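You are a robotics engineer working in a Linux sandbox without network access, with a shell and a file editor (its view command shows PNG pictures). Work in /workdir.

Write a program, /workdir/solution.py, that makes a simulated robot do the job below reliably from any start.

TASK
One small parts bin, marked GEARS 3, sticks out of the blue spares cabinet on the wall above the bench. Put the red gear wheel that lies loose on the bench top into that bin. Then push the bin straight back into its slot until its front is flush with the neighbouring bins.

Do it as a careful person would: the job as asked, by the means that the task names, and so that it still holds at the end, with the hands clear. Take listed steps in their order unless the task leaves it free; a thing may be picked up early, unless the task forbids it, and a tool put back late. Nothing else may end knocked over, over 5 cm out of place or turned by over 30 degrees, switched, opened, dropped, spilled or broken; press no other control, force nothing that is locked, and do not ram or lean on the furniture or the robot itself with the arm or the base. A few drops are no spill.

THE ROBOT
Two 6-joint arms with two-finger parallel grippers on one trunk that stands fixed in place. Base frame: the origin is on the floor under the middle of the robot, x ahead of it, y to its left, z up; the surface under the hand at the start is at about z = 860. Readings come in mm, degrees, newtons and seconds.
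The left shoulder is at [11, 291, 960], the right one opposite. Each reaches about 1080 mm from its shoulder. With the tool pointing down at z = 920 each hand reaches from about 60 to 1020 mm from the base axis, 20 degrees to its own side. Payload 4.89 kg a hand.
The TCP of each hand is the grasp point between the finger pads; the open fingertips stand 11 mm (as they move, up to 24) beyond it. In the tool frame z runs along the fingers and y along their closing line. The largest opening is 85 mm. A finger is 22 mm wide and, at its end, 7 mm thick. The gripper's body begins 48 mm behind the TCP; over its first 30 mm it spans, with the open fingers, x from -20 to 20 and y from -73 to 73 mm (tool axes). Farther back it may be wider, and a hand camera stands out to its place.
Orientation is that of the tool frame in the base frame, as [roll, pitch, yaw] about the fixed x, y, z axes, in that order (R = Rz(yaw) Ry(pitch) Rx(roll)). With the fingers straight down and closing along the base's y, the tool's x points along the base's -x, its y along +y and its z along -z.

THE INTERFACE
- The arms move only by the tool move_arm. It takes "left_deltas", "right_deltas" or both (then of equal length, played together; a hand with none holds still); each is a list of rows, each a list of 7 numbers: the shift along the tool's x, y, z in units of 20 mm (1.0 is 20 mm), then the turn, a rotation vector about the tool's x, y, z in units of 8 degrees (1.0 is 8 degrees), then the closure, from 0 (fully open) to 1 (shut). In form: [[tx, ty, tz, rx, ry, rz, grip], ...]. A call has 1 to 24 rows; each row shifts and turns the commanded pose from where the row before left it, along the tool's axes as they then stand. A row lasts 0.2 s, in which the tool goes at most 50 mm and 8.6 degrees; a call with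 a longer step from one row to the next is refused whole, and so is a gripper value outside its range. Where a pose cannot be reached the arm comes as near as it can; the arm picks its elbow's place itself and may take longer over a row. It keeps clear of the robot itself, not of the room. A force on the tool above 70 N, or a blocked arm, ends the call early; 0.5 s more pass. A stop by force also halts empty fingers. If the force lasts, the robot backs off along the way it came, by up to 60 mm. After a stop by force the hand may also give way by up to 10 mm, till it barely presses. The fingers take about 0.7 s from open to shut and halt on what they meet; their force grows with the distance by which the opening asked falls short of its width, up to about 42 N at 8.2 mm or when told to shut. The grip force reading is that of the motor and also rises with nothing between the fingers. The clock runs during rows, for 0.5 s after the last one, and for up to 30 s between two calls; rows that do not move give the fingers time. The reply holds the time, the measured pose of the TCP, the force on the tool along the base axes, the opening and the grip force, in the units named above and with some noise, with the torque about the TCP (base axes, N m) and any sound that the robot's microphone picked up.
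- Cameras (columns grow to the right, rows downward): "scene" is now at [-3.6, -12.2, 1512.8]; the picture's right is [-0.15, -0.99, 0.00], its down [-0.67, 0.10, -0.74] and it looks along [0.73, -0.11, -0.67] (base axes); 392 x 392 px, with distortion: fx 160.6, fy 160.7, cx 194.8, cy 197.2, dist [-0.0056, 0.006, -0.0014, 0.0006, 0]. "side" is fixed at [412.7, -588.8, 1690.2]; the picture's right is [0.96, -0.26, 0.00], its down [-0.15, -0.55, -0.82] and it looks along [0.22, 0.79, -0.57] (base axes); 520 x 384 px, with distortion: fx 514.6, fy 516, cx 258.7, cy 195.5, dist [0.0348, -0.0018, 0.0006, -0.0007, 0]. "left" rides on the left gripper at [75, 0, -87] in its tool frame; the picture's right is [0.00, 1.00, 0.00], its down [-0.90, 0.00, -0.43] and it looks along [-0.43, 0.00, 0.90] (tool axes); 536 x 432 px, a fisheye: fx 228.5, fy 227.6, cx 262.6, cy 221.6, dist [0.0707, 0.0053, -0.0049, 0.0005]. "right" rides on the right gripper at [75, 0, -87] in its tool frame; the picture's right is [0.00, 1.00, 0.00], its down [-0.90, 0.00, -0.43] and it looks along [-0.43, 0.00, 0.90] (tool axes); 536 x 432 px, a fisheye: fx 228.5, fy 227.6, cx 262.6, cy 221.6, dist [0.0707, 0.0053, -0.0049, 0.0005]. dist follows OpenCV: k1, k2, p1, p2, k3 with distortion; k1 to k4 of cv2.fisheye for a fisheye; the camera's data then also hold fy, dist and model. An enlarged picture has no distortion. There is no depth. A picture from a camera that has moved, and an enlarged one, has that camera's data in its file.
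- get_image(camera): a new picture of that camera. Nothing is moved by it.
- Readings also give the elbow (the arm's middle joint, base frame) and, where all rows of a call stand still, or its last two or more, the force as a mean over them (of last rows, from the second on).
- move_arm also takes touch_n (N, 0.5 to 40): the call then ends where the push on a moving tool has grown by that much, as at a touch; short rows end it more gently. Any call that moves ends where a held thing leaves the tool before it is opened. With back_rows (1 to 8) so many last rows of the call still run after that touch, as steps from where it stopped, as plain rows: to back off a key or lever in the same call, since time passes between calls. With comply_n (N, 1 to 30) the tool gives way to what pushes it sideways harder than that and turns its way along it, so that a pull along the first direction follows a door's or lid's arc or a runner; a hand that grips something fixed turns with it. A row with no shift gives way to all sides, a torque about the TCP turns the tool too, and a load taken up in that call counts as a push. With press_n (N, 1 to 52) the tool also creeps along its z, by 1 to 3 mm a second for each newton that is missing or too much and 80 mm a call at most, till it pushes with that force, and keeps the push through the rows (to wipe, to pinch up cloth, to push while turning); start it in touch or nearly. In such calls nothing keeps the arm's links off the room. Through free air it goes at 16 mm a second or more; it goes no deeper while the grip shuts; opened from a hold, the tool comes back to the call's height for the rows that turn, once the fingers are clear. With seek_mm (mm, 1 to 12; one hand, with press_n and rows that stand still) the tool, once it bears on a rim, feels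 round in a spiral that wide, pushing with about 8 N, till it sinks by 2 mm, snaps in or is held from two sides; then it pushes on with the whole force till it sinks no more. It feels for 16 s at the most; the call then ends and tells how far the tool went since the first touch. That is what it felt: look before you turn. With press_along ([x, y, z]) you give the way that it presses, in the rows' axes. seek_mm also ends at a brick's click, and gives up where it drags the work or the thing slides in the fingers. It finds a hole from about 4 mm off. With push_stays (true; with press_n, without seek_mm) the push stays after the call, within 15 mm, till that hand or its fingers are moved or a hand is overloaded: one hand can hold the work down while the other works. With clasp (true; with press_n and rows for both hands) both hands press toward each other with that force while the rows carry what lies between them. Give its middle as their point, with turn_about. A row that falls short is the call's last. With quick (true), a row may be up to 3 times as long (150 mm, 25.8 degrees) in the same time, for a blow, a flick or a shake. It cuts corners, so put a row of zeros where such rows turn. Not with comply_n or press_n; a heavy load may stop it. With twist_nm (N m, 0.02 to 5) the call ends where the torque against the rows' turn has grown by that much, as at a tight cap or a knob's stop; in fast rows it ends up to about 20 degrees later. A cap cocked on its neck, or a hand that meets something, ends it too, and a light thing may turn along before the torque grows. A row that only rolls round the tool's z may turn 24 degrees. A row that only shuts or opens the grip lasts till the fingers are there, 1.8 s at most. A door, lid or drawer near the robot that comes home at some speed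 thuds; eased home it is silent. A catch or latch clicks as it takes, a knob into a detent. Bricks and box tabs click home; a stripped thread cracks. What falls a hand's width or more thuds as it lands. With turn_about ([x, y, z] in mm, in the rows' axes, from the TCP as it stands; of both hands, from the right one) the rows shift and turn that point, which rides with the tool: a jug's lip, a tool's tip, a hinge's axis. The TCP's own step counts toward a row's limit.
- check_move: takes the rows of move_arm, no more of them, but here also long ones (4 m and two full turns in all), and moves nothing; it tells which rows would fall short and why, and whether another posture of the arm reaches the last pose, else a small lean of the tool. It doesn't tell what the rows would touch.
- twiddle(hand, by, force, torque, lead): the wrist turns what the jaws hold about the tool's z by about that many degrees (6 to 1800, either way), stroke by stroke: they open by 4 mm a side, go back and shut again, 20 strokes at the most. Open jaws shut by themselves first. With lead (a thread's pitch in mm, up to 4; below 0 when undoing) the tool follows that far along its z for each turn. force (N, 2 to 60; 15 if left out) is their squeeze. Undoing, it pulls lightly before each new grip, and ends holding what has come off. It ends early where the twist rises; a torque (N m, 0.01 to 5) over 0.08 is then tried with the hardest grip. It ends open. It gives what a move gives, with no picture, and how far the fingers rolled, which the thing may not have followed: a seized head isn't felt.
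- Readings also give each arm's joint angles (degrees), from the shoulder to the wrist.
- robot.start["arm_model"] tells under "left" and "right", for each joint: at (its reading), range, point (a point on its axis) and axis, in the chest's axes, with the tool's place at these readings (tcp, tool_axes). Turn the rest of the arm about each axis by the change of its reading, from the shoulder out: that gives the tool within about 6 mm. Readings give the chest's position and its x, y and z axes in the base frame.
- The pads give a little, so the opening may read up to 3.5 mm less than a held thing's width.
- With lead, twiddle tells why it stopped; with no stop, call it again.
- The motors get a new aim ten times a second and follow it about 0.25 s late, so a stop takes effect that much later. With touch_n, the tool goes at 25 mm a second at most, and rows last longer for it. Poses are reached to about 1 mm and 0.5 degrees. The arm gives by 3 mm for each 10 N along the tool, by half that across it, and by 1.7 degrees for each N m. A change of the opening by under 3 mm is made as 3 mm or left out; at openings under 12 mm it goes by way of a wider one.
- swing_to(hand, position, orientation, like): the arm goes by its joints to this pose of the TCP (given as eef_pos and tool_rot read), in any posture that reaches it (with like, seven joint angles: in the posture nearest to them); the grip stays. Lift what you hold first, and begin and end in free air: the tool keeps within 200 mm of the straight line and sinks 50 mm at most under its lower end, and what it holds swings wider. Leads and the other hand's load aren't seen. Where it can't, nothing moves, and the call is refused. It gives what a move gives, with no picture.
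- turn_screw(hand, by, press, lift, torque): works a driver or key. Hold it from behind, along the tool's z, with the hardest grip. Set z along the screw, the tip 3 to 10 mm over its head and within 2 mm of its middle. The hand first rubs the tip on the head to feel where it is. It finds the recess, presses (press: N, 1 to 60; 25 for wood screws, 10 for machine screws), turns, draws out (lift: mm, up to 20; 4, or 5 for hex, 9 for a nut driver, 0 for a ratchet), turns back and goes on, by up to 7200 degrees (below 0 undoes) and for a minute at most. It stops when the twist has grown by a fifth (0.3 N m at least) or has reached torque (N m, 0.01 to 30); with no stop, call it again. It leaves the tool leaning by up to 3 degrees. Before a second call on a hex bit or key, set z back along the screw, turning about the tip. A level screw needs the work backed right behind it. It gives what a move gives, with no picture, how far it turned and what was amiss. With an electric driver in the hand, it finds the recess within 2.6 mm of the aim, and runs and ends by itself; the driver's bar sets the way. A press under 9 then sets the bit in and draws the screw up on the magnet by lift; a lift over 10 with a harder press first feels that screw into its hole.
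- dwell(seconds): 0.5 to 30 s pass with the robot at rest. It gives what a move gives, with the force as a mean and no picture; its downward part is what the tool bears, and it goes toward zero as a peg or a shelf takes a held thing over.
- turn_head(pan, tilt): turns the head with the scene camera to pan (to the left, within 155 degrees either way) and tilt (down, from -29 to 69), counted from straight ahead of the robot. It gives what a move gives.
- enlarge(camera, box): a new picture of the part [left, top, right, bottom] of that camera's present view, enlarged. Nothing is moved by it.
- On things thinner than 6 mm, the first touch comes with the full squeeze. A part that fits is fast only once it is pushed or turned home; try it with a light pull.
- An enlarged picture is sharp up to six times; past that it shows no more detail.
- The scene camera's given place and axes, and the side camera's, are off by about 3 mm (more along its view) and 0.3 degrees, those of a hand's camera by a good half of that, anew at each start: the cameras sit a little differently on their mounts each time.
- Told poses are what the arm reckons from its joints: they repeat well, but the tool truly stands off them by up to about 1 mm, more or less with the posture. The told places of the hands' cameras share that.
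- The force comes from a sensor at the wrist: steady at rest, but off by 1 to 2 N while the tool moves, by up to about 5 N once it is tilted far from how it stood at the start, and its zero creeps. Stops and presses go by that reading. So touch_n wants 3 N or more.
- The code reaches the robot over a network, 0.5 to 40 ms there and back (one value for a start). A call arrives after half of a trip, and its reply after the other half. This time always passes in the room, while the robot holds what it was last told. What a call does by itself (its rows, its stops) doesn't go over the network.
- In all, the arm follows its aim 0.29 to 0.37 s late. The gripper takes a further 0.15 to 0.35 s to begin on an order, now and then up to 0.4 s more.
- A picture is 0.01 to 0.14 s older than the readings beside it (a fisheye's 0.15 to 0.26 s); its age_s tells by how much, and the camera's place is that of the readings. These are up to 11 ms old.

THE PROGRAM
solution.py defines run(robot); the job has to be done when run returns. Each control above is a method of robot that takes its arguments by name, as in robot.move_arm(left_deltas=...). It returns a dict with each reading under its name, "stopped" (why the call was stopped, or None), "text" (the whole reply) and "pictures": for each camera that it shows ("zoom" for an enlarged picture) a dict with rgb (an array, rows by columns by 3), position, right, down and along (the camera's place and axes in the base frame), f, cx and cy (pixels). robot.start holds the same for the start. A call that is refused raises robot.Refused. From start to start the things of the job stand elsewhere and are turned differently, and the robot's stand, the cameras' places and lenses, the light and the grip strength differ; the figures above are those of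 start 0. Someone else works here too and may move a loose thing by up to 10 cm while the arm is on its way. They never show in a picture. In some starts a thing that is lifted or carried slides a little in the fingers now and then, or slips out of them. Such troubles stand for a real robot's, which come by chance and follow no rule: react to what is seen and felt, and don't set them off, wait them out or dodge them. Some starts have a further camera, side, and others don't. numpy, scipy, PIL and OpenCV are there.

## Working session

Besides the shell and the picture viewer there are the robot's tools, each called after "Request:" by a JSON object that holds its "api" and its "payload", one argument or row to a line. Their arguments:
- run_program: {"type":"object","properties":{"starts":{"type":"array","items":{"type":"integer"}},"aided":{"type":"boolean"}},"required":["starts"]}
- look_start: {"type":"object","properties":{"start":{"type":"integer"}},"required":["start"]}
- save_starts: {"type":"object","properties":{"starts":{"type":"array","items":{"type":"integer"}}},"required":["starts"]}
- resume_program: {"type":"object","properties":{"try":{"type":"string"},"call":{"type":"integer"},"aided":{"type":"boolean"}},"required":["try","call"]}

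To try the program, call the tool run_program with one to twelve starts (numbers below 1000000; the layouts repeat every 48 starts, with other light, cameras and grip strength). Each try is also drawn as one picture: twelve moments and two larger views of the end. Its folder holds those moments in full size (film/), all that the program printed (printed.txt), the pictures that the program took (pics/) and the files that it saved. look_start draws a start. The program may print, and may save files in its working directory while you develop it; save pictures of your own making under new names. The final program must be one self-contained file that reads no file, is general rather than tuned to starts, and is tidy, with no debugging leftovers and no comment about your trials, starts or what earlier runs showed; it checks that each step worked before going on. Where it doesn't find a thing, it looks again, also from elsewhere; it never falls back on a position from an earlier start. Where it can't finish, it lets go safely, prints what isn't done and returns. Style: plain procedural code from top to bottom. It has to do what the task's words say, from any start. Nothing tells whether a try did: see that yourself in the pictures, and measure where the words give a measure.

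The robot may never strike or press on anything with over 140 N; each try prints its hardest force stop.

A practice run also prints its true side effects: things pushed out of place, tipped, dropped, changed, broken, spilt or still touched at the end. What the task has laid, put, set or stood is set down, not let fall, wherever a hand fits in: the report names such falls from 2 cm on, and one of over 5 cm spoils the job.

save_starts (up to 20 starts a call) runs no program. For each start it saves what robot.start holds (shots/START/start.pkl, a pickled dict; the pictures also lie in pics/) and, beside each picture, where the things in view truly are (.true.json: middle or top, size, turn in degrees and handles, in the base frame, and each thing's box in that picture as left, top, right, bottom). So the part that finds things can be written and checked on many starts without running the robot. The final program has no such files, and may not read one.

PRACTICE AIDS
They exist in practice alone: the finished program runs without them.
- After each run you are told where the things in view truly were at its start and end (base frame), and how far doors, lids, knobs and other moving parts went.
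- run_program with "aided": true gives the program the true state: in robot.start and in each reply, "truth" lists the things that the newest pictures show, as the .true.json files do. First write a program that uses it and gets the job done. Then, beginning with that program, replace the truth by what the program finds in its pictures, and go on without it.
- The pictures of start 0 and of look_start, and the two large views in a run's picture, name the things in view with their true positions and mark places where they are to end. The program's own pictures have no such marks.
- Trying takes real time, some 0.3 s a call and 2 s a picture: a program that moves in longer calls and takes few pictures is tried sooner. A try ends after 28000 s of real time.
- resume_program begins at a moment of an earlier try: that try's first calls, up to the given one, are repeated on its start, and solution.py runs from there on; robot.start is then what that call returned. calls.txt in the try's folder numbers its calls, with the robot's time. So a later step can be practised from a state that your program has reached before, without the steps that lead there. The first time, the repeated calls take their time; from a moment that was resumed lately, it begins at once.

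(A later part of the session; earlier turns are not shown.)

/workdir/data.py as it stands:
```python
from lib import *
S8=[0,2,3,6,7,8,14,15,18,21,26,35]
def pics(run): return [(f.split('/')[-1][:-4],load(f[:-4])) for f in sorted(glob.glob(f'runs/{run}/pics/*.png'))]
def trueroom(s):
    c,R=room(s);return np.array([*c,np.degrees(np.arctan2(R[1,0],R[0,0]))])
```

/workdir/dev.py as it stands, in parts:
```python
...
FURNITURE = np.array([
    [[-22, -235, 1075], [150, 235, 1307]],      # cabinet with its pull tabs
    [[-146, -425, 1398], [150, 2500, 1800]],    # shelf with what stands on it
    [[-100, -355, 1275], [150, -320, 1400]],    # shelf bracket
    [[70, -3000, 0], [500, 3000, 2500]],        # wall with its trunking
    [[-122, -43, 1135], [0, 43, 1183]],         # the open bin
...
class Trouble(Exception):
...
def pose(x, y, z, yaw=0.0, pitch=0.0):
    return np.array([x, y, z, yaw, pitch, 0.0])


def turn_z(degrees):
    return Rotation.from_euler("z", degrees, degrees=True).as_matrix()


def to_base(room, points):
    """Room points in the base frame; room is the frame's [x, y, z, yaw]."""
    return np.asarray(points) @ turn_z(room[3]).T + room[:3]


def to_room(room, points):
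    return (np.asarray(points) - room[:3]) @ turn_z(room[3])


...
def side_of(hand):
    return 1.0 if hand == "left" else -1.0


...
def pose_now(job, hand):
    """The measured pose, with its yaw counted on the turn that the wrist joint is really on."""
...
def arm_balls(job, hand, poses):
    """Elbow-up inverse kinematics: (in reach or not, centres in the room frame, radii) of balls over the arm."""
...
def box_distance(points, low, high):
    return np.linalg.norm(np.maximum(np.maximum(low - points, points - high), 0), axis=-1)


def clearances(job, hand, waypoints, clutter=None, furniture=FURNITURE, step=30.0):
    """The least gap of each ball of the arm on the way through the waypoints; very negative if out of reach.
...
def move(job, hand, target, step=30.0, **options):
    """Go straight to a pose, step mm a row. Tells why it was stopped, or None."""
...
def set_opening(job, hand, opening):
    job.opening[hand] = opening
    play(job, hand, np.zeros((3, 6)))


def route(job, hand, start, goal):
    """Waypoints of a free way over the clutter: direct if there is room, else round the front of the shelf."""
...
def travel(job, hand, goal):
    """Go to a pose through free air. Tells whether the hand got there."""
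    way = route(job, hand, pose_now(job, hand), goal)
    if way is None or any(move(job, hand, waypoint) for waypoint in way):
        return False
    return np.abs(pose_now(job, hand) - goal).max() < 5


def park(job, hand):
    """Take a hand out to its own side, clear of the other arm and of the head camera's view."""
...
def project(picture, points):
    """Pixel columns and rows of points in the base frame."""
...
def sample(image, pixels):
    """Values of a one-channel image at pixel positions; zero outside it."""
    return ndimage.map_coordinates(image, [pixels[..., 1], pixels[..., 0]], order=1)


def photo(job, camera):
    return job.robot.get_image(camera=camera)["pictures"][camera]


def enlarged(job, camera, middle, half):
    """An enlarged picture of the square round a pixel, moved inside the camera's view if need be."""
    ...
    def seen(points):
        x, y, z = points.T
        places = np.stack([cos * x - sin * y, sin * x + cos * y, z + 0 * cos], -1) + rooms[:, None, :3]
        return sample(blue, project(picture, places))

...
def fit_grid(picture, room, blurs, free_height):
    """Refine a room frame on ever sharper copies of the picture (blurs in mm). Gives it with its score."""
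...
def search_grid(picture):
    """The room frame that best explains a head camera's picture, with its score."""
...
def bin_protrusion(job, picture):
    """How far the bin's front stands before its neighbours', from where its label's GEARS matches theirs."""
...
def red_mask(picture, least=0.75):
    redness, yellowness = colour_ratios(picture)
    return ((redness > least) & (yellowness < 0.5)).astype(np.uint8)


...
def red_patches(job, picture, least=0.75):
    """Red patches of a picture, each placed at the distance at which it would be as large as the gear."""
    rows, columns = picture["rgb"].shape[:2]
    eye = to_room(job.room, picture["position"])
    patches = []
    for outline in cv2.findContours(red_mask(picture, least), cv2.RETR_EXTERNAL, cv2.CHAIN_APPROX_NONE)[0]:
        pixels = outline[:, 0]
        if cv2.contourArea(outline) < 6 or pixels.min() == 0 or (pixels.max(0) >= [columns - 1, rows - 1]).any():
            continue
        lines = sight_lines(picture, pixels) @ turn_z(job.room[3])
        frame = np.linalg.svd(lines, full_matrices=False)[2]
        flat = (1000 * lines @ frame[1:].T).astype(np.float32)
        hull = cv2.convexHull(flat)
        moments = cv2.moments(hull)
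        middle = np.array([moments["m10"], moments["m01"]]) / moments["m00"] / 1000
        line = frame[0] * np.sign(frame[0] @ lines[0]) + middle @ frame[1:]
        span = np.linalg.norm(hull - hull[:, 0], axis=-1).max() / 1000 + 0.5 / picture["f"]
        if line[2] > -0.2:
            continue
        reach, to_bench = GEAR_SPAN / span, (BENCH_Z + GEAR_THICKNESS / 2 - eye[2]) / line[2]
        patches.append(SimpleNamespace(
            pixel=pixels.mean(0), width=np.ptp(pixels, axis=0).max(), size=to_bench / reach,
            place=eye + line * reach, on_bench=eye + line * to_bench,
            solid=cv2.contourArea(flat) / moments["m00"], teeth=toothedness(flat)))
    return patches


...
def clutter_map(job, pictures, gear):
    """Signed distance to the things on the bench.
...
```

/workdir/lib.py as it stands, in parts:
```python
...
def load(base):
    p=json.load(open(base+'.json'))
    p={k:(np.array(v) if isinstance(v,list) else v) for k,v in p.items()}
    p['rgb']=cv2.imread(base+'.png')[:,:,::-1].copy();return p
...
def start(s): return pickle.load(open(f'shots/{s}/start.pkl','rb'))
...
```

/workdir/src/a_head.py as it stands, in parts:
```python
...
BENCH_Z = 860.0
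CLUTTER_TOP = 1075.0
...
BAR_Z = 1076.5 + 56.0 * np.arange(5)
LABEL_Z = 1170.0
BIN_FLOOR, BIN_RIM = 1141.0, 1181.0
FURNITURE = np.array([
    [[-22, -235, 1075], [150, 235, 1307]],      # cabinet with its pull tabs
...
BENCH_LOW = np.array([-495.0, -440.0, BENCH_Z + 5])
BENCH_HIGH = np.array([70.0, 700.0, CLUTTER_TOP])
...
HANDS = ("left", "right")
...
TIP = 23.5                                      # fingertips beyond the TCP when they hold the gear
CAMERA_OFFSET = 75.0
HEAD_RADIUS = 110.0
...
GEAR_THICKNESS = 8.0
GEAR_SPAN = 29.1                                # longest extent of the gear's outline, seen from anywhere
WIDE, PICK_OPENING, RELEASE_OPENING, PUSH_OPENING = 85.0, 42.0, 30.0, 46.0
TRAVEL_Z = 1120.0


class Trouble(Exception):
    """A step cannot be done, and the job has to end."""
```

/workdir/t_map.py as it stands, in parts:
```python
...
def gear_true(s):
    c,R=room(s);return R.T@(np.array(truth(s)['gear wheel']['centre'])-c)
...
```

View /workdir/my/maps2.png

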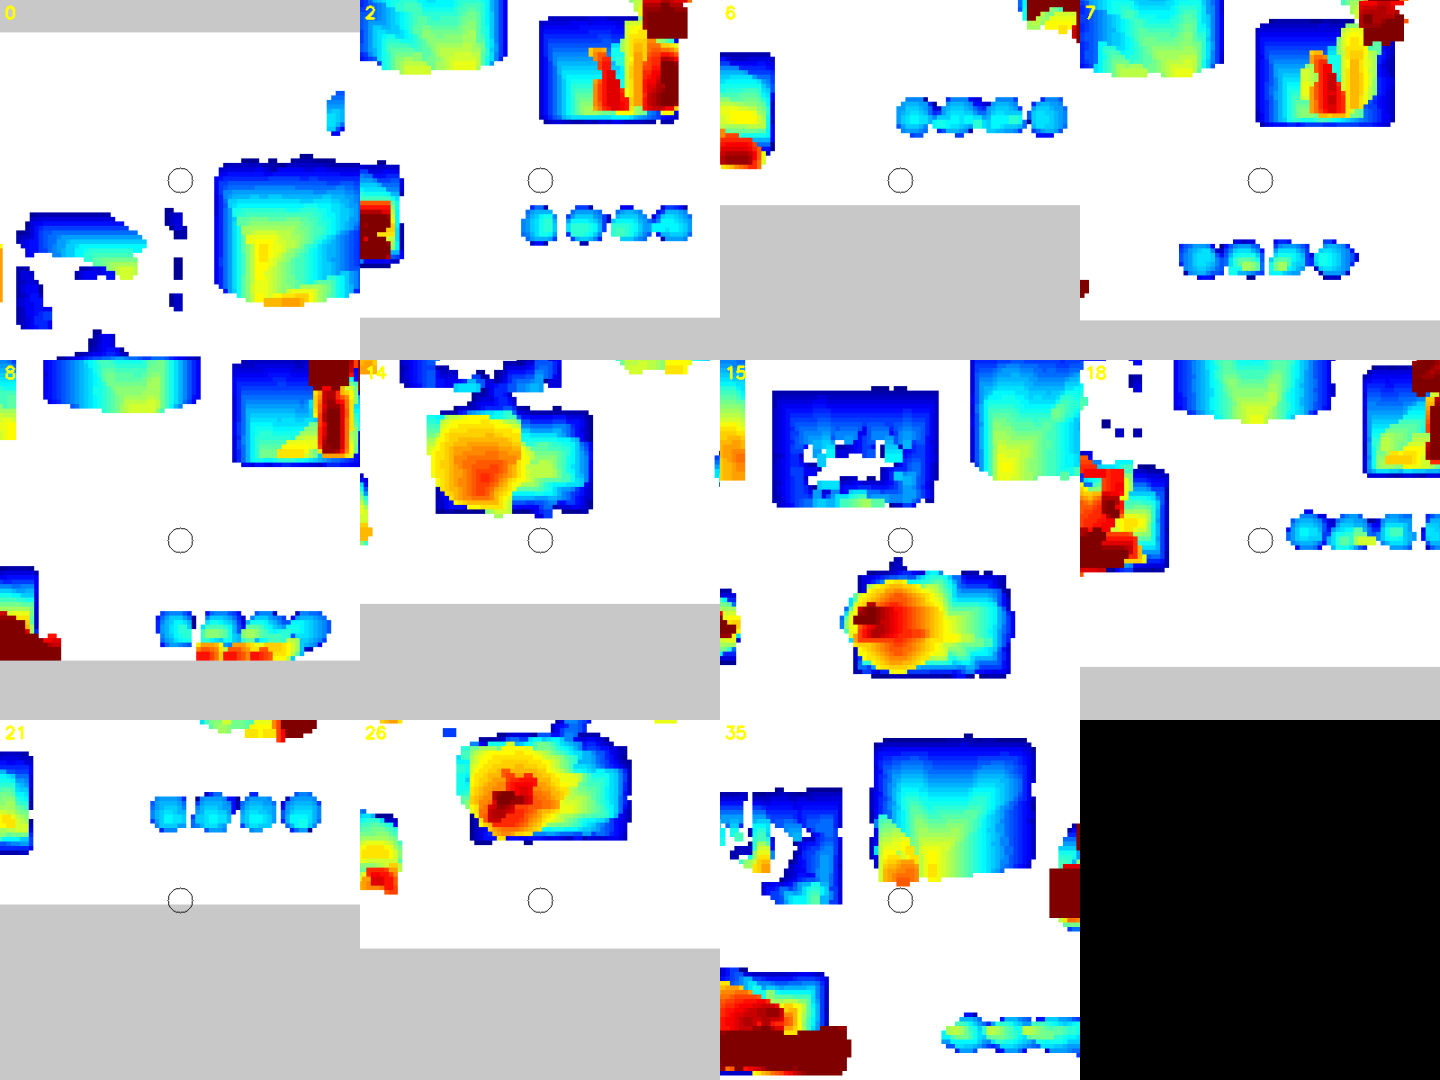

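```bash
cd /workdir; cat runs/008_start6/printed.txt; echo; cat runs/008_start35/printed.txt; echo; cat runs/003_start30/calls.txt | head; cat runs/003_start30/printed.txt | head -20
cat > src/e_steps.py <<'E'


# ---------------------------------------------------------------- getting ready

def raise_hand(job, hand):
    """Lift a hand that is down among the things straight up, slowly."""
    above = pose_now(job, hand)
    if above[2] < TRAVEL_Z - 10:
        above[2] = TRAVEL_Z + 20
        move(job, hand, above, step=4)


def look_for_cabinet(job):
    """Find the room frame roughly with the head camera. Tells whether it did."""
    lens = job.robot.start["pictures"]["scene"]
    for pan in (0, -30, 30, -60, 60):
        job.robot.turn_head(pan=pan, tilt=22)
        room, score = search_grid(enlarged(job, "scene", (lens["cx"], lens["cy"]), 0.55 * lens["f"]))
        log("head", pan, room, score)
        if score > 0.02:
            job.room = room
            return True
    return False


def way_into_bin(pitch):
    """From in front of the shelf, over the bin's rim and down to its floor."""
    return [pose(x, 0, z, 0, pitch) for x, z in ((-250, BIN_RIM + 31), (-74, BIN_RIM + 29), (-45, BIN_RIM - 5),
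                                                 (-32, BIN_RIM - 11), (-32, BIN_FLOOR + 4))]


def bin_pitch(job, hand):
    """The steepest tilt of this hand that passes under the shelf and reaches into the bin, or None."""
    for pitch in range(40, 56, 2):
        poses = np.array(way_into_bin(pitch) + [CABINET_VIEW, pose(15, 0, PUSH_Z, 0, PUSH_PITCH)])
        if arm_balls(job, hand, poses)[0].all():
            return pitch
    return None


def bin_stands_out(job, hand):
    """Fit the room frame closely with the hand's camera and measure how far the bin stands out."""
    for shift in ((0, 0), (-30, -30), (-20, 30)):
        if not travel(job, hand, CABINET_VIEW + pose(*shift, 0)):
            continue
        view = photo(job, hand)
        cabinet = enlarged(job, hand, project(view, to_base(job.room, [0, 0, BAR_Z[2]])), 145)
        room, score = fit_grid(cabinet, job.room, (6, 3, 1.5), True)
        log("fine", room, score)
        if score < 0.08:
            continue
        job.room = room
        depth, match = bin_protrusion(job, enlarged(job, hand, project(view, to_base(room, [0, 0, LABEL_Z - 10])), 80))
        log("protrusion", depth, match)
        if match > 0.75:
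            return depth
    raise Trouble("the bin cannot be made out in the cabinet")


def get_ready(job):
    """Find the cabinet, move both hands aside, and see which of them reach the bin."""
    for hand in HANDS:
        raise_hand(job, hand)
    look_for_cabinet(job)
    for hand in HANDS:
        park(job, hand)
    if not look_for_cabinet(job):
        raise Trouble("the blue cabinet is nowhere to be seen")
    job.hands = sorted((hand for hand in HANDS if bin_pitch(job, hand)),
                       key=lambda hand: (bin_pitch(job, hand), side_of(hand)))
    log("hands", [(hand, bin_pitch(job, hand)) for hand in job.hands])
    if not job.hands:
        raise Trouble("neither hand reaches the bin")
    job.hand = job.hands[0]
    job.bin_out = bin_stands_out(job, job.hand)
    if job.bin_out < 80:
        raise Trouble("the bin does not stand far enough out to reach into it")


def use_hand(job, hand):
    if hand != job.hand:
        park(job, job.hand)
        job.hand = hand


# ---------------------------------------------------------------- picking the gear up

def look_down_from(job, x, y, z, yaw):
    """Bring the working hand's camera over a spot, or as near as the cabinet allows. Tells whether it did."""
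    for turn in (0, -25, 25):
        tip = np.array([x, y, z]) + turn_z(yaw + turn) @ [CAMERA_OFFSET, 0, 0]
        if travel(job, job.hand, pose(min(tip[0], -240), tip[1], z, yaw + turn)):
            return True
    return False


def gear_in_view(job):
    """The place of a red, toothed wheel of the gear's size on the bench in the hand camera's view, or None."""
    spots = [patch for patch in red_patches(job, photo(job, job.hand), 0.62)
             if 0.55 < patch.size < 1.9 and box_distance(patch.on_bench, BENCH_LOW, BENCH_HIGH) < 60]
    for spot in sorted(spots, key=lambda patch: abs(np.log(patch.size)) + 1 - patch.solid)[:6]:
        for patch in red_patches(job, enlarged(job, job.hand, spot.pixel, max(36, spot.width))):
            if patch.width > 25: log("  patch", patch.place, patch.size, patch.teeth, patch.solid)
            if patch.teeth > 0.015 and patch.solid > 0.8 and patch.size > 0.88 and patch.place[2] < CLUTTER_TOP - 50:
                return patch.place
    return None


def find_gear(job):
    """Look over the bench from one place after another till the gear is seen."""
    for hand in sorted(job.hands, key=lambda hand: hand != job.hand):
        use_hand(job, hand)
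        set_opening(job, hand, WIDE)
        for x, y, yaw in SEARCH_VIEWS:
            if look_down_from(job, x, y, TRAVEL_Z + 40, yaw):
                gear = gear_in_view(job)
                log("search", x, y, yaw, gear)
                if gear is not None:
                    return gear
    return None


def survey(job, gear):
    """Map the things round the gear from a ring of pictures."""
    pictures = [photo(job, job.hand) for x, y, yaw in RING_VIEWS
                if look_down_from(job, gear[0] + x, gear[1] + y, TRAVEL_Z, yaw)]
    log("ring", len(pictures))
    return clutter_map(job, pictures, gear)


def way_to_gear(gear, grasp):
    """The poses over the clutter, a little short of the gear, and with the pads at its sides."""
    forward = turn_z(grasp.yaw)[:, 0]
    tilt = np.sin(np.radians(grasp.pitch))
    tips = gear + 12 * tilt * forward + [0, 0, FINGER_WIDTH / 2 * abs(tilt) - GEAR_THICKNESS / 2]
    rise = np.array([0, 0, 1]) - np.tan(np.radians(grasp.slant)) * forward
    return [pose(*(tips + height * rise), grasp.yaw, grasp.pitch) for height in (TRAVEL_Z - tips[2], 35, 0)]


def room_for(job, gear, grasp, clutter):
    """A smooth minimum of the gaps that the arm keeps on its way down to the gear."""
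    gaps = clearances(job, grasp.hand, way_to_gear(gear, grasp), clutter, step=8)
    return gaps.min() - 3 * np.log(np.exp((gaps.min() - gaps) / 3).sum())


def plan_grasp(job, gear, clutter):
    """The hand, turn and tilt that leave the most room, upright if possible and unlike the grasps that failed."""
    grasps = [SimpleNamespace(hand=hand, yaw=yaw, pitch=pitch, slant=slant)
              for hand in job.hands for yaw in range(-195, 196, 15)
              for pitch in (-10, 0, 10, 20, 30, 38) for slant in {0, pitch}]
    for grasp in grasps:
        grasp.gap = room_for(job, gear, grasp, clutter)
        failures = sum(abs(grasp.yaw - yaw) < 40 and np.linalg.norm(gear - place) < 15 for place, yaw in job.failed)
        grasp.merit = (-20 * np.log1p(np.exp(min((5 - grasp.gap) / 8, 50))) - 0.12 * abs(grasp.pitch)
                       - 0.01 * abs(grasp.yaw) - 0.2 * job.bin_pitch[grasp.hand] - (grasp.hand != job.hand) - 8 * failures)
    for grasp in sorted((grasp for grasp in grasps if grasp.gap > -25), key=lambda grasp: -grasp.merit):
        top = way_to_gear(gear, grasp)[0]
        if route(job, grasp.hand, top, way_into_bin(job.bin_pitch[grasp.hand])[0]):
            return grasp
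    raise Trouble("there is no room for the hand round the gear wheel")
E
cat > t_plan.py <<'E'
from data import *
import dev,time,sys
from types import SimpleNamespace
from t_map import gear_true
for s in S8:
    if s==3: continue
    st=start(s);job=SimpleNamespace(room=trueroom(s),reading=st,robot=SimpleNamespace(start=st),failed=[])
    job.bin_pitch={h:dev.bin_pitch(job,h) for h in dev.HANDS}
    job.hands=[h for h in dev.HANDS if job.bin_pitch[h]];job.hand=job.hands[-1]
    g=gear_true(s);m=np.load(f'my/clutter{s}.npy').astype(float);t=time.time()
    gr=dev.plan_grasp(job,g,m)
    gaps=dev.clearances(job,gr.hand,dev.way_to_gear(g,gr),m,step=5)
    print(s,job.bin_pitch,g.round(),gr.hand,gr.yaw,gr.pitch,gr.slant,round(gr.gap,1),round(gr.merit,1),gaps.min().round(1),gaps.argmin()%len(dev.HALF_HAND),round(time.time()-t,1))
for s in range(36):
    st=start(s);job=SimpleNamespace(room=trueroom(s),reading=st,robot=SimpleNamespace(start=st),failed=[])
    print(s,[dev.bin_pitch(job,h) for h in dev.HANDS],end='; ')
E
python3 - <<'E'
a=open('/workdir/src/a_head.py').read()
a=a.replace("CAMERA_OFFSET = 75.0","FINGER_WIDTH = 22.0\nCAMERA_OFFSET = 75.0")
a=a.replace("TRAVEL_Z = 1120.0\n",'''TRAVEL_Z = 1120.0
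PUSH_Z, PUSH_PITCH = 1150.0, 60.0
CABINET_VIEW = np.array([-240.0, 0, 1290, 0, 60, 0])
BIN_VIEW = np.array([-50.0, 0, 1245, 0, 62, 0])
# Places (x, y) and yaws of the hand's camera: over the bench for searching, round the gear for mapping.
SEARCH_VIEWS = ((-420, -130, 0), (-280, -120, 70), (-420, 180, 0), (-280, 220, -70), (-420, -340, 0),
                (-280, -340, 70), (-560, 0, 0), (-315, 20, 0), (-420, 420, 0))
RING_VIEWS = ((130, -150, 80), (-80, -180, 0), (-190, 0, 0), (-80, 180, 0), (130, 150, -80), (0, 0, 0))
''')
open('/workdir/src/a_head.py','w').write(a)
E
cat > src/y_log.py <<'E'


def log(*a):
    print(*[np.round(x, 2).tolist() if isinstance(x, np.ndarray) else round(float(x), 3) if isinstance(x, (float, np.floating)) else x for x in a])
E
cat src/a_head.py src/b_geom.py src/c_cabinet.py src/d_gear.py src/e_steps.py src/y_log.py > dev.py; python3 t_plan.py
```

```text
True [29.8, -10.0, 0.0, 105.7, 152.0, 115.6, 16.0]
130 -150 True None;-80 -180 True None;-190 0 False None;-80 180 True None;130 150 True None;0 0 True None;
True [29.0, 5.1, 0.0, 91.2, 152.8, 115.1, 15.6]
130 -150 True None;-80 -180 False None;-190 0 True None;-80 180 True None;130 150 True None;0 0 True None;
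0 {'left': 40, 'right': 40} [-92.  15. 864.] right -15 30 30 -3.6 -39.1 1.9 4 0.6
2 {'left': 40, 'right': 40} [-345. -234.  864.] left -180 10 0 14.6 -17.3 18.5 19 0.6
6 {'left': 40, 'right': 40} [-470. -102.  864.] right 0 0 0 27.8 -9.1 29.7 17 0.7
7 {'left': 40, 'right': None} [-342. -238.  864.] left -45 0 0 21.6 -10.8 24.6 17 0.4
8 {'left': None, 'right': 42} [-364. -175.  864.] right -15 -10 -10 39.8 -10.0 42.1 2 0.4
14 {'left': 40, 'right': 42} [-427.   41.  864.] left 0 20 20 17.0 -15.4 20.7 1 0.6
15 {'left': 40, 'right': 40} [-294.   55.  864.] right 195 10 0 -4.2 -39.7 -1.5 22 0.6
18 {'left': 40, 'right': 42} [-357. -119.  864.] right -75 0 0 15.3 -14.0 17.4 10 0.6
21 {'left': 40, 'right': 40} [-493. -236.  864.] right 0 0 0 42.7 -8.2 43.8 17 0.6
26 {'left': 40, 'right': 40} [-444.   79.  864.] left 0 10 10 31.5 -10.9 33.5 17 0.6
35 {'left': 40, 'right': 40} [-248.  -52.  864.] right 0 30 30 8.4 -21.7 10.8 9 0.6
0 [40, 40]; 1 [40, 40]; 2 [40, 40]; 3 [40, 40]; 4 [40, 42]; 5 [40, 42]; 6 [40, 40]; 7 [40, None]; 8 [None, 42]; 9 [40, 40]; 10 [40, None]; 11 [40, 40]; 12 [None, 42]; 13 [40, None]; 14 [40, 42]; 15 [40, 40]; 16 [40, 40]; 17 [40, 42]; 18 [40, 42]; 19 [40, 40]; 20 [40, 40]; 21 [40, 40]; 22 [40, 40]; 23 [40, 40]; 24 [40, 40]; 25 [40, None]; 26 [40, 40]; 27 [40, 40]; 28 [40, 40]; 29 [40, 40]; 30 [40, 40]; 31 [40, 40]; 32 [40, 40]; 33 [40, 40]; 34 [40, 40]; 35 [40, 40]; cat: runs/003_start30/calls.txt: No such file or directory
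cat: runs/003_start30/printed.txt: No such file or directory
```

```bash
cd /workdir; cat > t_r.py <<'E'
from data import *
import dev
from dev import *
for s in (3,7,8,10,13,25):
  st=start(s);job=SimpleNamespace(room=trueroom(s),reading=st,robot=SimpleNamespace(start=st),failed=[])
  for h in HANDS:
    p=pose(*to_room(job.room,[380,side_of(h)*500,1230]),yaw=-job.room[3])
    print(s,h,'park->view',route(job,h,p,CABINET_VIEW) is not None,'view',clearances(job,h,[CABINET_VIEW]*2).min().round(),'binview',clearances(job,h,[BIN_VIEW]*2).min().round(),
     'push',[clearances(job,h,[pose(-140,0,1150,0,q),pose(8,0,1150,0,q)],furniture=FURNITURE[1:4]).min().round() for q in (60,70)],
     'place',[clearances(job,h,way_into_bin(q),furniture=FURNITURE[1:4]).min().round() for q in (40,44,48,52)])
E
python3 t_r.py | sed 's/np.float64//g'
```

```text
3 left park->view True view 110.0 binview 27.0 push [(48.0), (1.0)] place [(20.0), (36.0), (47.0), (53.0)]
3 right park->view False view 44.0 binview 27.0 push [(48.0), (22.0)] place [(-33.0), (-18.0), (1.0), (20.0)]
7 left park->view True view 114.0 binview 27.0 push [(48.0), (3.0)] place [(20.0), (36.0), (47.0), (53.0)]
7 right park->view False view -999.0 binview -999.0 push [(-999.0), (-999.0)] place [(-999.0), (-999.0), (-999.0), (-999.0)]
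8 left park->view True view 72.0 binview 27.0 push [(32.0), (1.0)] place [(-999.0), (-999.0), (-999.0), (53.0)]
8 right park->view True view 86.0 binview 27.0 push [(48.0), (1.0)] place [(-999.0), (36.0), (47.0), (53.0)]
10 left park->view True view 113.0 binview 27.0 push [(48.0), (-0.0)] place [(20.0), (36.0), (47.0), (53.0)]
10 right park->view True view 20.0 binview 27.0 push [(-999.0), (-6.0)] place [(-999.0), (-999.0), (-999.0), (26.0)]
13 left park->view True view 113.0 binview 27.0 push [(48.0), (-0.0)] place [(20.0), (36.0), (47.0), (53.0)]
13 right park->view True view 20.0 binview 27.0 push [(-999.0), (-6.0)] place [(-999.0), (-999.0), (-999.0), (26.0)]
25 left park->view True view 104.0 binview 27.0 push [(48.0), (0.0)] place [(20.0), (36.0), (47.0), (53.0)]
25 right park->view True view 41.0 binview 27.0 push [(-999.0), (-2.0)] place [(-999.0), (-999.0), (-999.0), (-999.0)]
```

```bash
cd /workdir; cat > t_r.py <<'E'
from data import *
import dev
from dev import *
st=start(0)
def bp(job,h):
    if clearances(job,h,[pose(-140,0,1150,0,60),pose(6,0,1150,0,60)],furniture=FURNITURE[1:4]).min()<10: push='x'
    else: push=' '
    for q in range(40,58,2):
        if clearances(job,h,way_into_bin(q),furniture=FURNITURE[1:4]).min()>10: return f'{q}{push}'
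    return '--'+push
for x in (736,786,836,886,936,986,1036):
  print(x,end=': ')
  for y in range(-130,271,50):
    job=SimpleNamespace(room=np.array([x,y,0,0.]),reading=st,robot=SimpleNamespace(start=st),failed=[])
    print(f'{y}:',''.join(bp(job,h) for h in HANDS),end='| ')
  print()
E
python3 t_r.py
```

```text
736: -130: 40 40 | -80: 40 40 | -30: 40 40 | 20: 40 40 | 70: 40 40 | 120: 40 40 | 170: 40 40 | 220: 40 --x| 270: 40 --x| 
786: -130: 40 40 | -80: 40 40 | -30: 40 40 | 20: 40 40 | 70: 40 40 | 120: 40 40 | 170: 40 40 | 220: 40 --x| 270: 40 --x| 
836: -130: 40 40 | -80: 40 40 | -30: 40 40 | 20: 40 40 | 70: 40 40 | 120: 40 40 | 170: 40 42 | 220: 40 --x| 270: 40 --x| 
886: -130: 44 40 | -80: 40 40 | -30: 40 40 | 20: 40 40 | 70: 40 40 | 120: 40 42 | 170: 40 52x| 220: 40 --x| 270: 40 --x| 
936: -130: 56x40 | -80: 46 40 | -30: 40 40 | 20: 40 40 | 70: 40 44 | 120: 40 54x| 170: 40 --x| 220: 40 --x| 270: 40 --x| 
986: -130: --x40 | -80: --x40 | -30: 50 42 | 20: 44 48 | 70: 40 --x| 120: 40 --x| 170: 40 --x| 220: 40 --x| 270: 40 --x| 
1036: -130: --x42 | -80: --x48 | -30: --x54x| 20: 56x--x| 70: 50 --x| 120: 44 --x| 170: 40 --x| 220: 40 --x| 270: 40 --x| 
```

```bash
cd /workdir; python3 - <<'E'
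e=open('src/e_steps.py').read()
i=e.index('def bin_pitch');j=e.index('def bin_stands_out')
e=e[:i]+'''def bin_pitch(job, hand):
    """The steepest tilt with which this hand passes under the shelf and reaches into the bin, or None."""
    push = [CABINET_VIEW, pose(-140, 0, PUSH_Z, 0, PUSH_PITCH), pose(3, 0, PUSH_Z, 0, PUSH_PITCH)]
    for pitch in range(40, 56, 2):
        if all(clearances(job, hand, way, furniture=SURROUNDINGS).min() > 10 for way in (way_into_bin(pitch), push)):
            return pitch
    return None


'''+e[j:]
i=e.index('    job.hands = sorted((hand for hand in HANDS if bin_pitch');j=e.index('    job.bin_out =')
e=e[:i]+'''    job.bin_pitch = {hand: bin_pitch(job, hand) for hand in HANDS}
    able = sorted((hand for hand in HANDS if job.bin_pitch[hand]), key=lambda hand: (job.bin_pitch[hand], side_of(hand)))
    log("hands", job.bin_pitch)
    if not able:
        raise Trouble("neither hand reaches the bin")
    job.hand = able[0]
    job.hands = [hand for hand in able if job.bin_pitch[hand] <= job.bin_pitch[job.hand] + 4]
'''+e[j:]
e+='''

def gear_before_fingers(job, expected):
    """Where exactly the gear lies, seen from close by; None if it is no longer where it was."""
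    view = photo(job, job.hand)
    patches = red_patches(job, enlarged(job, job.hand, project(view, to_base(job.room, expected)), 60))
    for patch in patches:
        if patch.width > 25: log("  near", patch.place, patch.size, patch.teeth, patch.solid)
    near = [patch.place for patch in patches
            if patch.solid > 0.75 and np.linalg.norm((patch.place - expected) * [1, 1, 0.5]) < 20]
    return min(near, key=lambda place: np.linalg.norm(place - expected), default=None)


def holds_gear(job):
    """Whether the fingers are kept apart by something red."""
    if not 4 < job.reading[job.hand + "_opening"] < GEAR_SPAN + 2:
        return False
    view = photo(job, job.hand)
    column, row = project(view, to_base(job.room, pose_now(job, job.hand)[:3])).astype(int)
    red = red_mask(view, 0.62)[row - 35:row + 35, column - 22:column + 22].sum()
    log("  held", job.reading[job.hand + "_opening"], red)
    return red > 60


def touch_down(job, low):
    """Feel the way straight down to a pose, and rise a little from what is touched."""
    if move(job, job.hand, low, step=1.5, touch_n=4):
        log("  touched at", pose_now(job, job.hand), job.reading[job.hand + "_force"])
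        move(job, job.hand, pose_now(job, job.hand) + pose(0, 0, 1.5))


def close_on_gear(job, gear, grasp, clutter):
    """From over the clutter, go down to the gear, aim anew and shut the fingers. Tells whether they hold it."""
    if move(job, job.hand, way_to_gear(gear, grasp)[1], step=10, touch_n=6):
        log("  bumped", pose_now(job, job.hand), job.reading["stopped"])
        return False
    gear = gear_before_fingers(job, gear)
    if gear is None or room_for(job, gear, grasp, clutter) < min(grasp.gap - 4, 4):
        return False
    job.way_back = _, near, down = way_to_gear(gear, grasp)
    move(job, job.hand, near, step=10)
    if move(job, job.hand, down + 0.25 * (near - down), step=4, touch_n=5):
        log("  bumped", pose_now(job, job.hand), job.reading["stopped"])
        return False
    touch_down(job, down + pose(0, 0, -5))
    set_opening(job, job.hand, 0)
    return holds_gear(job)


def pick_up(job, gear):
    """Take the gear and lift it over the clutter. Tells whether it is in the hand."""
    clutter = survey(job, gear)
    seen = gear_in_view(job)
    if seen is not None:
        if np.linalg.norm((seen - gear)[:2]) > 30:
            return False
        gear = seen
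    grasp = plan_grasp(job, gear, clutter)
    log("grasp", gear, vars(grasp))
    use_hand(job, grasp.hand)
    set_opening(job, job.hand, PICK_OPENING)
    job.way_back = way_to_gear(gear, grasp)
    job.failed.append((gear, grasp.yaw))
    if not travel(job, job.hand, job.way_back[0]):
        return False
    held = close_on_gear(job, gear, grasp, clutter)
    if not held:
        set_opening(job, job.hand, PICK_OPENING)
    climb(job, job.way_back[::-1])
    return held and holds_gear(job)


def climb(job, way):
    """Follow the rest of a rising way to its end, also if a stop comes between."""
    for waypoint in way:
        for _ in range(2):
            if pose_now(job, job.hand)[2] < waypoint[2] - 3:
                if move(job, job.hand, waypoint, step=12):
                    log("  climb stopped", job.reading["stopped"])


# ---------------------------------------------------------------- the bin

def set_into_bin(job):
    """Carry the gear into the bin, let go of it there, and come out again."""
    front, over, *inside, floor = way_into_bin(job.bin_pitch[job.hand])
    if not (travel(job, job.hand, front) and holds_gear(job)):
        log("  carry stopped", job.reading["stopped"], pose_now(job, job.hand))
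        return
    stopped = move(job, job.hand, over, step=15)
    if not (stopped or any(move(job, job.hand, waypoint, step=4, touch_n=6) for waypoint in inside)):
        touch_down(job, floor)
    x, _, z = pose_now(job, job.hand)[:3]
    log("  in bin", pose_now(job, job.hand), job.reading["stopped"], job.reading[job.hand + "_opening"])
    if x > -60 and z < BIN_RIM - 8:
        set_opening(job, job.hand, RELEASE_OPENING)
    if x > over[0]:
        climb(job, [*inside[::-1], over])
    move(job, job.hand, front)


def gear_in_bin(job):
    """Look into the open bin, from two places if need be, for red on its floor."""
    for shift in (0, -35):
        if travel(job, job.hand, BIN_VIEW + pose(shift, 0, 0)):
            view = photo(job, job.hand)
            x, y = np.mgrid[-job.bin_out / 2 - 25:25, -40:41]
            floor = to_base(job.room, np.stack([x, y, BIN_FLOOR + GEAR_THICKNESS + 0 * x], -1))
            red = sample(red_mask(view, 0.62), project(view, floor)).sum()
            log("  red in bin", red)
            if red > 60:
                return True
    return False


def put_back(job):
    """Set a gear that is still in the hand down where it was taken."""
    if job.hand is None or job.opening[job.hand] > 0:
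        return
    if holds_gear(job):
        top, near, down = job.way_back
        if travel(job, job.hand, top):
            move(job, job.hand, near, step=10, touch_n=6)
        else:
            top = near = pose_now(job, job.hand)
            down = pose(*top[:2], BENCH_Z, *top[3:5])
        touch_down(job, down)
        set_opening(job, job.hand, PICK_OPENING)
        climb(job, [near, top])
    else:
        set_opening(job, job.hand, PICK_OPENING)


def deliver_gear(job):
    """Fetch the gear and set it into the bin, anew if it was moved or has slipped, till it is seen in there."""
    for _ in range(10):
        gear = find_gear(job)
        if gear is None:
            if gear_in_bin(job):
                return
            raise Trouble("the red gear wheel is nowhere to be seen")
        if pick_up(job, gear):
            set_into_bin(job)
            put_back(job)
            if gear_in_bin(job):
                return
    raise Trouble("the gear wheel could not be brought into the bin")


def push_bin_home(job):
    """Push on the bin's front, a finger to each side of its tab, till it is seen to be flush."""
    set_opening(job, job.hand, PUSH_OPENING)
    for force in (10, 25, 40):
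        before = pose(-job.bin_out - 70, 0, PUSH_Z, 0, PUSH_PITCH)
        if not travel(job, job.hand, pose(-170, 0, PUSH_Z, 0, PUSH_PITCH)):
            raise Trouble("the hand cannot get in front of the bin")
        move(job, job.hand, pose(-15, 0, PUSH_Z, 0, PUSH_PITCH), step=7, touch_n=40)
        log("  pushed", pose_now(job, job.hand), job.reading[job.hand + "_force"], job.reading["stopped"])
        move(job, job.hand, pose(force / 2, 0, PUSH_Z, 0, PUSH_PITCH), step=1.5, touch_n=force)
        log("  pushed", pose_now(job, job.hand), job.reading[job.hand + "_force"], job.reading["stopped"])
        move(job, job.hand, pose(-170, 0, PUSH_Z, 0, PUSH_PITCH), step=20)
        if bin_stands_out(job, job.hand) < 2.5:
            return
    raise Trouble("the bin does not go all the way in")


def run(robot):
    job = SimpleNamespace(robot=robot, reading=robot.start, room=UNKNOWN_ROOM, hand=None, failed=[],
                          opening={hand: min(robot.start[hand + "_opening"], WIDE) for hand in HANDS})
    to_do = ["put the gear wheel into the bin", "push the bin flush"]
    try:
        get_ready(job)
        deliver_gear(job)
        to_do.pop(0)
        push_bin_home(job)
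        print("Done: the gear wheel is in the bin, and the bin is flush.")
    except (Trouble, robot.Refused) as trouble:
        print(f"Not done: {'; '.join(to_do)} ({trouble}).")
        put_back(job)
'''
e=e.replace("        before = pose(-job.bin_out - 70, 0, PUSH_Z, 0, PUSH_PITCH)\n","")
open('src/e_steps.py','w').write(e)
a=open('src/a_head.py').read()
i=a.index('FURNITURE = ');j=a.index('VOXEL')
a=a[:i]+'''SURROUNDINGS = np.array([
    [[-146, -425, 1398], [150, 2500, 1800]],    # shelf with what stands on it
    [[-100, -355, 1275], [150, -320, 1400]],    # shelf bracket
    [[70, -3000, 0], [500, 3000, 2500]],        # wall with its trunking
], float)
FURNITURE = np.vstack([SURROUNDINGS, [
    [[-22, -235, 1075], [150, 235, 1307]],      # cabinet with its pull tabs
    [[-122, -43, 1135], [0, 43, 1183]],         # the open bin
]])
UNKNOWN_ROOM = np.array([3000.0, 0.0, 0.0, 0.0])
'''+a[j:]
open('src/a_head.py','w').write(a)
d=open('src/d_gear.py').read()
d=d.replace("""        patches.append(SimpleNamespace(
            pixel=pixels.mean(0), width=np.ptp(pixels, axis=0).max(), size=to_bench / reach,
            place=eye + line * reach, on_bench=eye + line * to_bench,""","""        patches.append(SimpleNamespace(
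            pixel=pixels.mean(0), width=np.ptp(pixels, axis=0).max(), size=to_bench / reach,
            place=eye + line * (to_bench if 0.88 < to_bench / reach < 1.05 else reach), on_bench=eye + line * to_bench,""")
open('src/d_gear.py','w').write(d)
E
cat > build.sh <<'E'
cd /workdir; cat src/a_head.py src/b_geom.py src/c_cabinet.py src/d_gear.py src/e_steps.py src/y_log.py > dev.py; cp dev.py solution.py; python3 -c "import dev"
E
sh build.sh; wc -l solution.py
```

```text
804 solution.py
```

Request:
{"api": "run_program", "payload": {
  "starts": [5,18,0]
}}

```text
start 5: the program ran to its end; ended at 129 s after 69 calls; force stops 0; side effects: none; picture: runs/009_start5/film.png
truly, at the start (base frame, mm): gear wheel middle [484.0, -11.0, 864.0], turned 29.0 degrees; gears three drawer inside top [838.0, 120.0, 1139.0], turned -90.0 degrees; gears three drawer middle [856.0, 120.0, 1151.0], slid to 100.0 (shut 0.0, open 110.0); toy carousel top middle [500.0, 194.0, 995.0], turned to -0.0 degrees (shut 0.0, open 360.0)
truly, at the end (base frame, mm): gear wheel middle [970.0, 118.0, 1145.0], turned 75.0 degrees; gears three drawer middle [956.0, 120.0, 1151.0], slid to -0.0 (shut 0.0, open 110.0); knobs three drawer middle [956.0, 120.0, 1263.0], slid to 0.0 (shut 0.0, open 110.0); toy carousel top middle [500.0, 194.0, 995.0], turned to -0.0 degrees (shut 0.0, open 360.0); gear wheel middle [918.0, 46.0, 1145.0], turned -53.0 degrees; motors three drawer middle [956.0, 120.0, 1207.0], slid to -0.0 (shut 0.0, open 110.0); knobs two drawer middle [956.0, 212.0, 1263.0], slid to 0.0 (shut 0.0, open 110.0); knobs four drawer middle [956.0, 28.0, 1263.0], slid to 0.0 (shut 0.0, open 110.0); light bulb middle [500.0, 514.0, 917.0],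 turned -90.0 degrees; light bulb middle [500.0, 450.0, 917.0], turned -90.0 degrees; motors two drawer middle [956.0, 212.0, 1207.0], slid to -0.0 (shut 0.0, open 110.0); motors four drawer middle [956.0, 28.0, 1207.0], slid to -0.0 (shut 0.0, open 110.0); battery charger left contact clip middle [794.0, 55.0, 990.0], turned to 100.0 degrees (shut 0.0, open 100.0); light bulb middle [500.0, 386.0, 917.0], turned -90.0 degrees; spare wheel middle [918.0, 46.0, 1091.0], turned -56.0 degrees; gear wheel middle [918.0, -46.0, 1145.0], turned -75.0 degrees
truly, parts that move: gears three drawer slides from 0 (shut) to 110 (open) mm: 100 at the start, -0 to 100 on the way, -0 at the end; toy carousel top turns from 0 (shut) to 360 (open) degrees: -0 at the start, -0 to -0 on the way, -0 at the end; knobs three drawer slides from 0 (shut) to 110 (open) mm: 0 at the start, 0 to 0 on the way, 0 at the end; motors three drawer slides from 0 (shut) to 110 (open) mm: -0 at the start, -0 to -0 on the way, -0 at the end; knobs two drawer slides from 0 (shut) to 110 (open) mm: 0 at the start, 0 to 0 on the way, 0 at the end; knobs four drawer slides from 0 (shut) to 110 (open) mm: 0 at the start, 0 to 0 on the way, 0 at the end; motors two drawer slides from 0 (shut) to 110 (open) mm: -0 at the start, -0 to -0 on the way, -0 at the end; motors four drawer slides from 0 (shut) to 110 (open) mm: -0 at the start, -0 to -0 on the way, -0 at the end
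head 0 [893.44, 122.23, 0.0, 0.09] 0.064
head 0 [893.91, 122.17, 0.0, 0.15] 0.08
hands {'left': 40, 'right': 44}
fine [886.21, 120.12, -0.58, -0.22] 0.187
protrusion 99.0 0.941
  patch [-402.58, -131.01, 864.0] 0.999 0.104 0.864
search -420 -130 0 [-402.58, -131.01, 864.0]
ring 6
  patch [-401.84, -131.45, 864.0] 0.997 0.105 0.862
grasp [-401.84, -131.45, 864.0] {'hand': 'right', 'yaw': -45, 'pitch': 0, 'slant': 0, 'gap': np.float64(21.198352846120304), 'merit': np.float64(-12.730091018975786)}
  near [-402.17, -131.87, 864.0] 0.993 0.068 0.894
  touched at [-402.05, -131.79, 859.38, -44.98, -0.0, 0.2] [0.2, 0.2, 0.5]
  held 23.5 1557
  held 23.5 1485
  held 23.5 1297
  touched at [-31.88, 0.11, 1157.79, -0.68, 43.7, 0.5] [5.2, 0.6, -2.2]
  in bin [-31.83, -0.19, 1159.33, -0.68, 44.2, 0.5] None 23.5
  red in bin 702
  pushed [-16.68, 0.3, 1150.59, -0.08, 59.9, 0.2] [3.0, 1.1, -4.1] None
  pushed [-3.03, 1.97, 1150.62, 0.22, 59.7, -0.0] [1.3, 1.2, -3.6] stopped in row 14 (right hand): the force on the tool changed by as much as was asked; the commanded pose now lies on the row's line, as far along as the tool got
fine [887.12, 118.88, 0.17, -0.05] 0.183
protrusion 0.0 0.985
Done: the gear wheel is in the bin, and the bin is flush.

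start 18: the program ran to its end; ended at 161 s after 88 calls; force stops 0; side effects: none; picture: runs/009_start18/film.png
truly, at the start (base frame, mm): gear wheel middle [529.0, 1.0, 864.0], turned -87.0 degrees; gears three drawer middle [856.0, 120.0, 1151.0], slid to 100.0 (shut 0.0, open 110.0)
truly, at the end (base frame, mm): 
truly, parts that move: gears three drawer slides from 0 (shut) to 110 (open) mm: 100 at the start, 14.1 to 100 on the way, 14.1 at the end; toy carousel top turns from 0 (shut) to 360 (open) degrees: -0 at the start, -0 to -0 on the way, -0 at the end; knobs three drawer slides from 0 (shut) to 110 (open) mm: 0 at the start, 0 to 0 on the way, 0 at the end; motors three drawer slides from 0 (shut) to 110 (open) mm: -0 at the start, -0 to -0 on the way, -0 at the end; knobs two drawer slides from 0 (shut) to 110 (open) mm: 0 at the start, 0 to 0 on the way, 0 at the end; knobs four drawer slides from 0 (shut) to 110 (open) mm: 0 at the start, 0 to 0 on the way, 0 at the end; motors two drawer slides from 0 (shut) to 110 (open) mm: -0 at the start, -0 to -0 on the way, -0 at the end; motors four drawer slides from 0 (shut) to 110 (open) mm: -0 at the start, -0 to -0 on the way, -0 at the end
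head 0 [892.67, 122.12, 0.0, 0.2] 0.072
head 0 [893.36, 122.16, 0.0, 0.24] 0.083
hands {'left': 40, 'right': 44}
fine [886.57, 120.58, -1.24, 0.07] 0.163
protrusion 100.0 0.97
  patch [-357.08, -118.39, 864.0] 1.007 0.101 0.875
search -420 -130 0 [-357.08, -118.39, 864.0]
ring 6
  patch [-357.56, -118.67, 864.0] 1.003 0.099 0.865
grasp [-357.56, -118.67, 864.0] {'hand': 'right', 'yaw': -75, 'pitch': 0, 'slant': 0, 'gap': np.float64(15.4187247074537), 'merit': np.float64(-15.360152849304615)}
  patch [-272.19, -165.6, 864.0] 1.007 0.08 0.895
search -420 -130 0 [-272.19, -165.6, 864.0]
ring 6
  patch [-272.55, -164.85, 864.0] 1.008 0.099 0.874
grasp [-272.55, -164.85, 864.0] {'hand': 'right', 'yaw': -15, 'pitch': 10, 'slant': 0, 'gap': np.float64(9.728669961227526), 'merit': np.float64(-18.963129422838886)}
  near [-272.25, -164.33, 864.0] 1.005 0.049 0.909
  touched at [-270.36, -164.26, 862.6, -14.97, 10.1, 0.2] [1.1, -0.2, 0.4]
  held 24.1 1469
  held 23.8 1468
  held 23.8 1249
  in bin [-74.54, -0.44, 1209.75, -0.37, 43.7, 0.1] stopped in row 13 (right hand): the held thing left the tool; the commanded pose is now the measured one 0.0
  red in bin 702
  pushed [-16.24, 0.38, 1150.65, -0.17, 59.9, 0.2] [-2.1, 0.1, 0.6] None
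  pushed [-1.94, 0.76, 1150.65, -0.07, 59.9, 0.1] [-1.0, -0.5, 1.6] stopped in row 14 (right hand): the force on the tool changed by as much as was asked; the commanded pose now lies on the row's line, as far along as the tool got
fine [886.04, 117.52, 0.49, -0.11] 0.163
protrusion 0.0 0.972
Done: the gear wheel is in the bin, and the bin is flush.

start 0: the program ran to its end; ended at 229 s after 126 calls; force stops 0; side effects: none; picture: runs/009_start0/film.png
truly, at the start (base frame, mm): gear wheel middle [694.0, 85.0, 864.0], turned 120.0 degrees; gears three drawer middle [756.0, 70.0, 1151.0], slid to 100.0 (shut 0.0, open 110.0); toy carousel top middle [441.0, 180.0, 995.0], turned to -0.0 degrees (shut 0.0, open 360.0); toy carousel battery lid middle [435.0, 97.0, 943.0], turned to -0.0 degrees (shut 0.0, open 100.0)
truly, at the end (base frame, mm): gear wheel middle [851.0, 65.0, 1145.0], turned 125.0 degrees; gears three drawer middle [856.0, 70.0, 1151.0], slid to -0.0 (shut 0.0, open 110.0); light bulb middle [400.0, 464.0, 917.0], turned -90.0 degrees; knobs three drawer middle [856.0, 70.0, 1263.0], slid to 0.0 (shut 0.0, open 110.0); toy carousel top middle [441.0, 180.0, 995.0], turned to -0.0 degrees (shut 0.0, open 360.0); gear wheel middle [818.0, -4.0, 1145.0], turned -53.0 degrees; light bulb middle [400.0, 400.0, 917.0], turned -90.0 degrees; motors three drawer middle [856.0, 70.0, 1207.0], slid to -0.0 (shut 0.0, open 110.0); knobs four drawer middle [856.0, -22.0, 1263.0], slid to 0.0 (shut 0.0, open 110.0); knobs two drawer middle [856.0, 162.0, 1263.0], slid to 0.0 (shut 0.0, open 110.0); motors four drawer middle [856.0, -22.0, 1207.0], slid to -0.0 (shut 0.0, open 110.0); motors two drawer middle [856.0, 162.0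, 1207.0], slid to -0.0 (shut 0.0, open 110.0); battery charger left contact clip middle [694.0, 5.0, 990.0], turned to 100.0 degrees (shut 0.0, open 100.0); light bulb middle [400.0, 336.0, 917.0], turned -90.0 degrees; spare wheel middle [818.0, -4.0, 1091.0], turned -56.0 degrees; gear wheel middle [818.0, -96.0, 1145.0], turned -75.0 degrees
truly, parts that move: gears three drawer slides from 0 (shut) to 110 (open) mm: 100 at the start, -0 to 100 on the way, -0 at the end; toy carousel top turns from 0 (shut) to 360 (open) degrees: -0 at the start, -0 to -0 on the way, -0 at the end; toy carousel battery lid turns from 0 (shut) to 100 (open) degrees: -0 at the start, -0 to -0 on the way, -0 at the end; lamp tester test key slides from 0 (shut) to 3 (open) mm: -0 at the start, -0 to -0 on the way, -0 at the end; cordless glue gun power switch turns from 0 (shut) to 90 (open) degrees: 0 at the start, 0 to 0 on the way, 0 at the end; battery tester contact slide slides from 0 (shut) to 26 (open) mm: -0 at the start, -0 to -0 on the way, -0 at the end; knobs three drawer slides from 0 (shut) to 110 (open) mm: 0 at the start, 0 to 0 on the way, 0 at the end; motors three drawer slides from 0 (shut) to 110 (open) mm: -0 at the start, -0 to -0 on the way, -0 at the end
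head 0 [782.27, 71.63, 0.0, -0.19] 0.076
head 0 [782.07, 71.54, 0.0, 0.05] 0.094
hands {'left': 40, 'right': 40}
fine [786.7, 66.07, 0.23, 0.09] 0.174
protrusion 99.5 0.972
  patch [-94.42, 14.34, 864.0] 0.998 0.044 0.914
search -420 -130 0 [-94.42, 14.34, 864.0]
ring 5
  patch [-93.63, 15.51, 864.0] 0.996 0.06 0.906
grasp [-93.63, 15.51, 864.0] {'hand': 'right', 'yaw': 0, 'pitch': 20, 'slant': 20, 'gap': np.float64(-13.487353930312207), 'merit': np.float64(-58.509492697988435)}
  near [-94.63, 15.62, 864.0] 0.977 0.039 0.912
  touched at [-93.02, 16.06, 870.66, -0.09, 19.8, -0.3] [1.2, 1.8, 0.7]
  patch [-94.19, 15.88, 864.0] 0.999 0.041 0.913
search -420 -130 0 [-94.19, 15.88, 864.0]
ring 5
  patch [-93.12, 16.61, 864.0] 0.997 0.058 0.909
grasp [-93.12, 16.61, 864.0] {'hand': 'right', 'yaw': 0, 'pitch': 20, 'slant': 20, 'gap': np.float64(-12.983792974047061), 'merit': np.float64(-65.3674804837021)}
  near [-94.43, 16.7, 864.0] 0.977 0.038 0.911
  touched at [-92.54, 16.7, 869.29, -0.09, 20.0, -0.2] [0.5, 0.6, 0.7]
  patch [-92.08, 19.15, 864.0] 0.996 0.04 0.916
search -420 -130 0 [-92.08, 19.15, 864.0]
ring 5
  patch [-91.52, 20.0, 864.0] 0.99 0.059 0.905
grasp [-91.52, 20.0, 864.0] {'hand': 'right', 'yaw': 0, 'pitch': 20, 'slant': 20, 'gap': np.float64(-12.400525258842807), 'merit': np.float64(-72.05328583580052)}
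  near [-92.43, 20.37, 864.0] 0.98 0.039 0.912
  touched at [-88.31, 20.79, 862.06, 0.01, 19.8, 0.0] [0.5, 0.1, 1.6]
  held 23.6 1179
  held 23.6 1140
  held 23.6 1075
  touched at [-32.63, -0.03, 1154.44, -0.39, 39.9, 0.4] [1.5, 1.1, 3.3]
  in bin [-32.6, 0.08, 1155.57, -0.49, 40.0, 0.5] None 23.6
  red in bin 346
  pushed [-16.09, -1.08, 1150.45, 0.61, 59.8, -0.7] [1.2, 0.6, 3.2] None
  pushed [-2.49, -0.05, 1150.95, -0.29, 59.8, 0.2] [-0.4, 0.7, 2.8] stopped in row 14 (right hand): the force on the tool changed by as much as was asked; the commanded pose now lies on the row's line, as far along as the tool got
fine [786.71, 66.12, -0.39, 0.12] 0.189
protrusion 0.0 0.988
Done: the gear wheel is in the bin, and the bin is flush.
```

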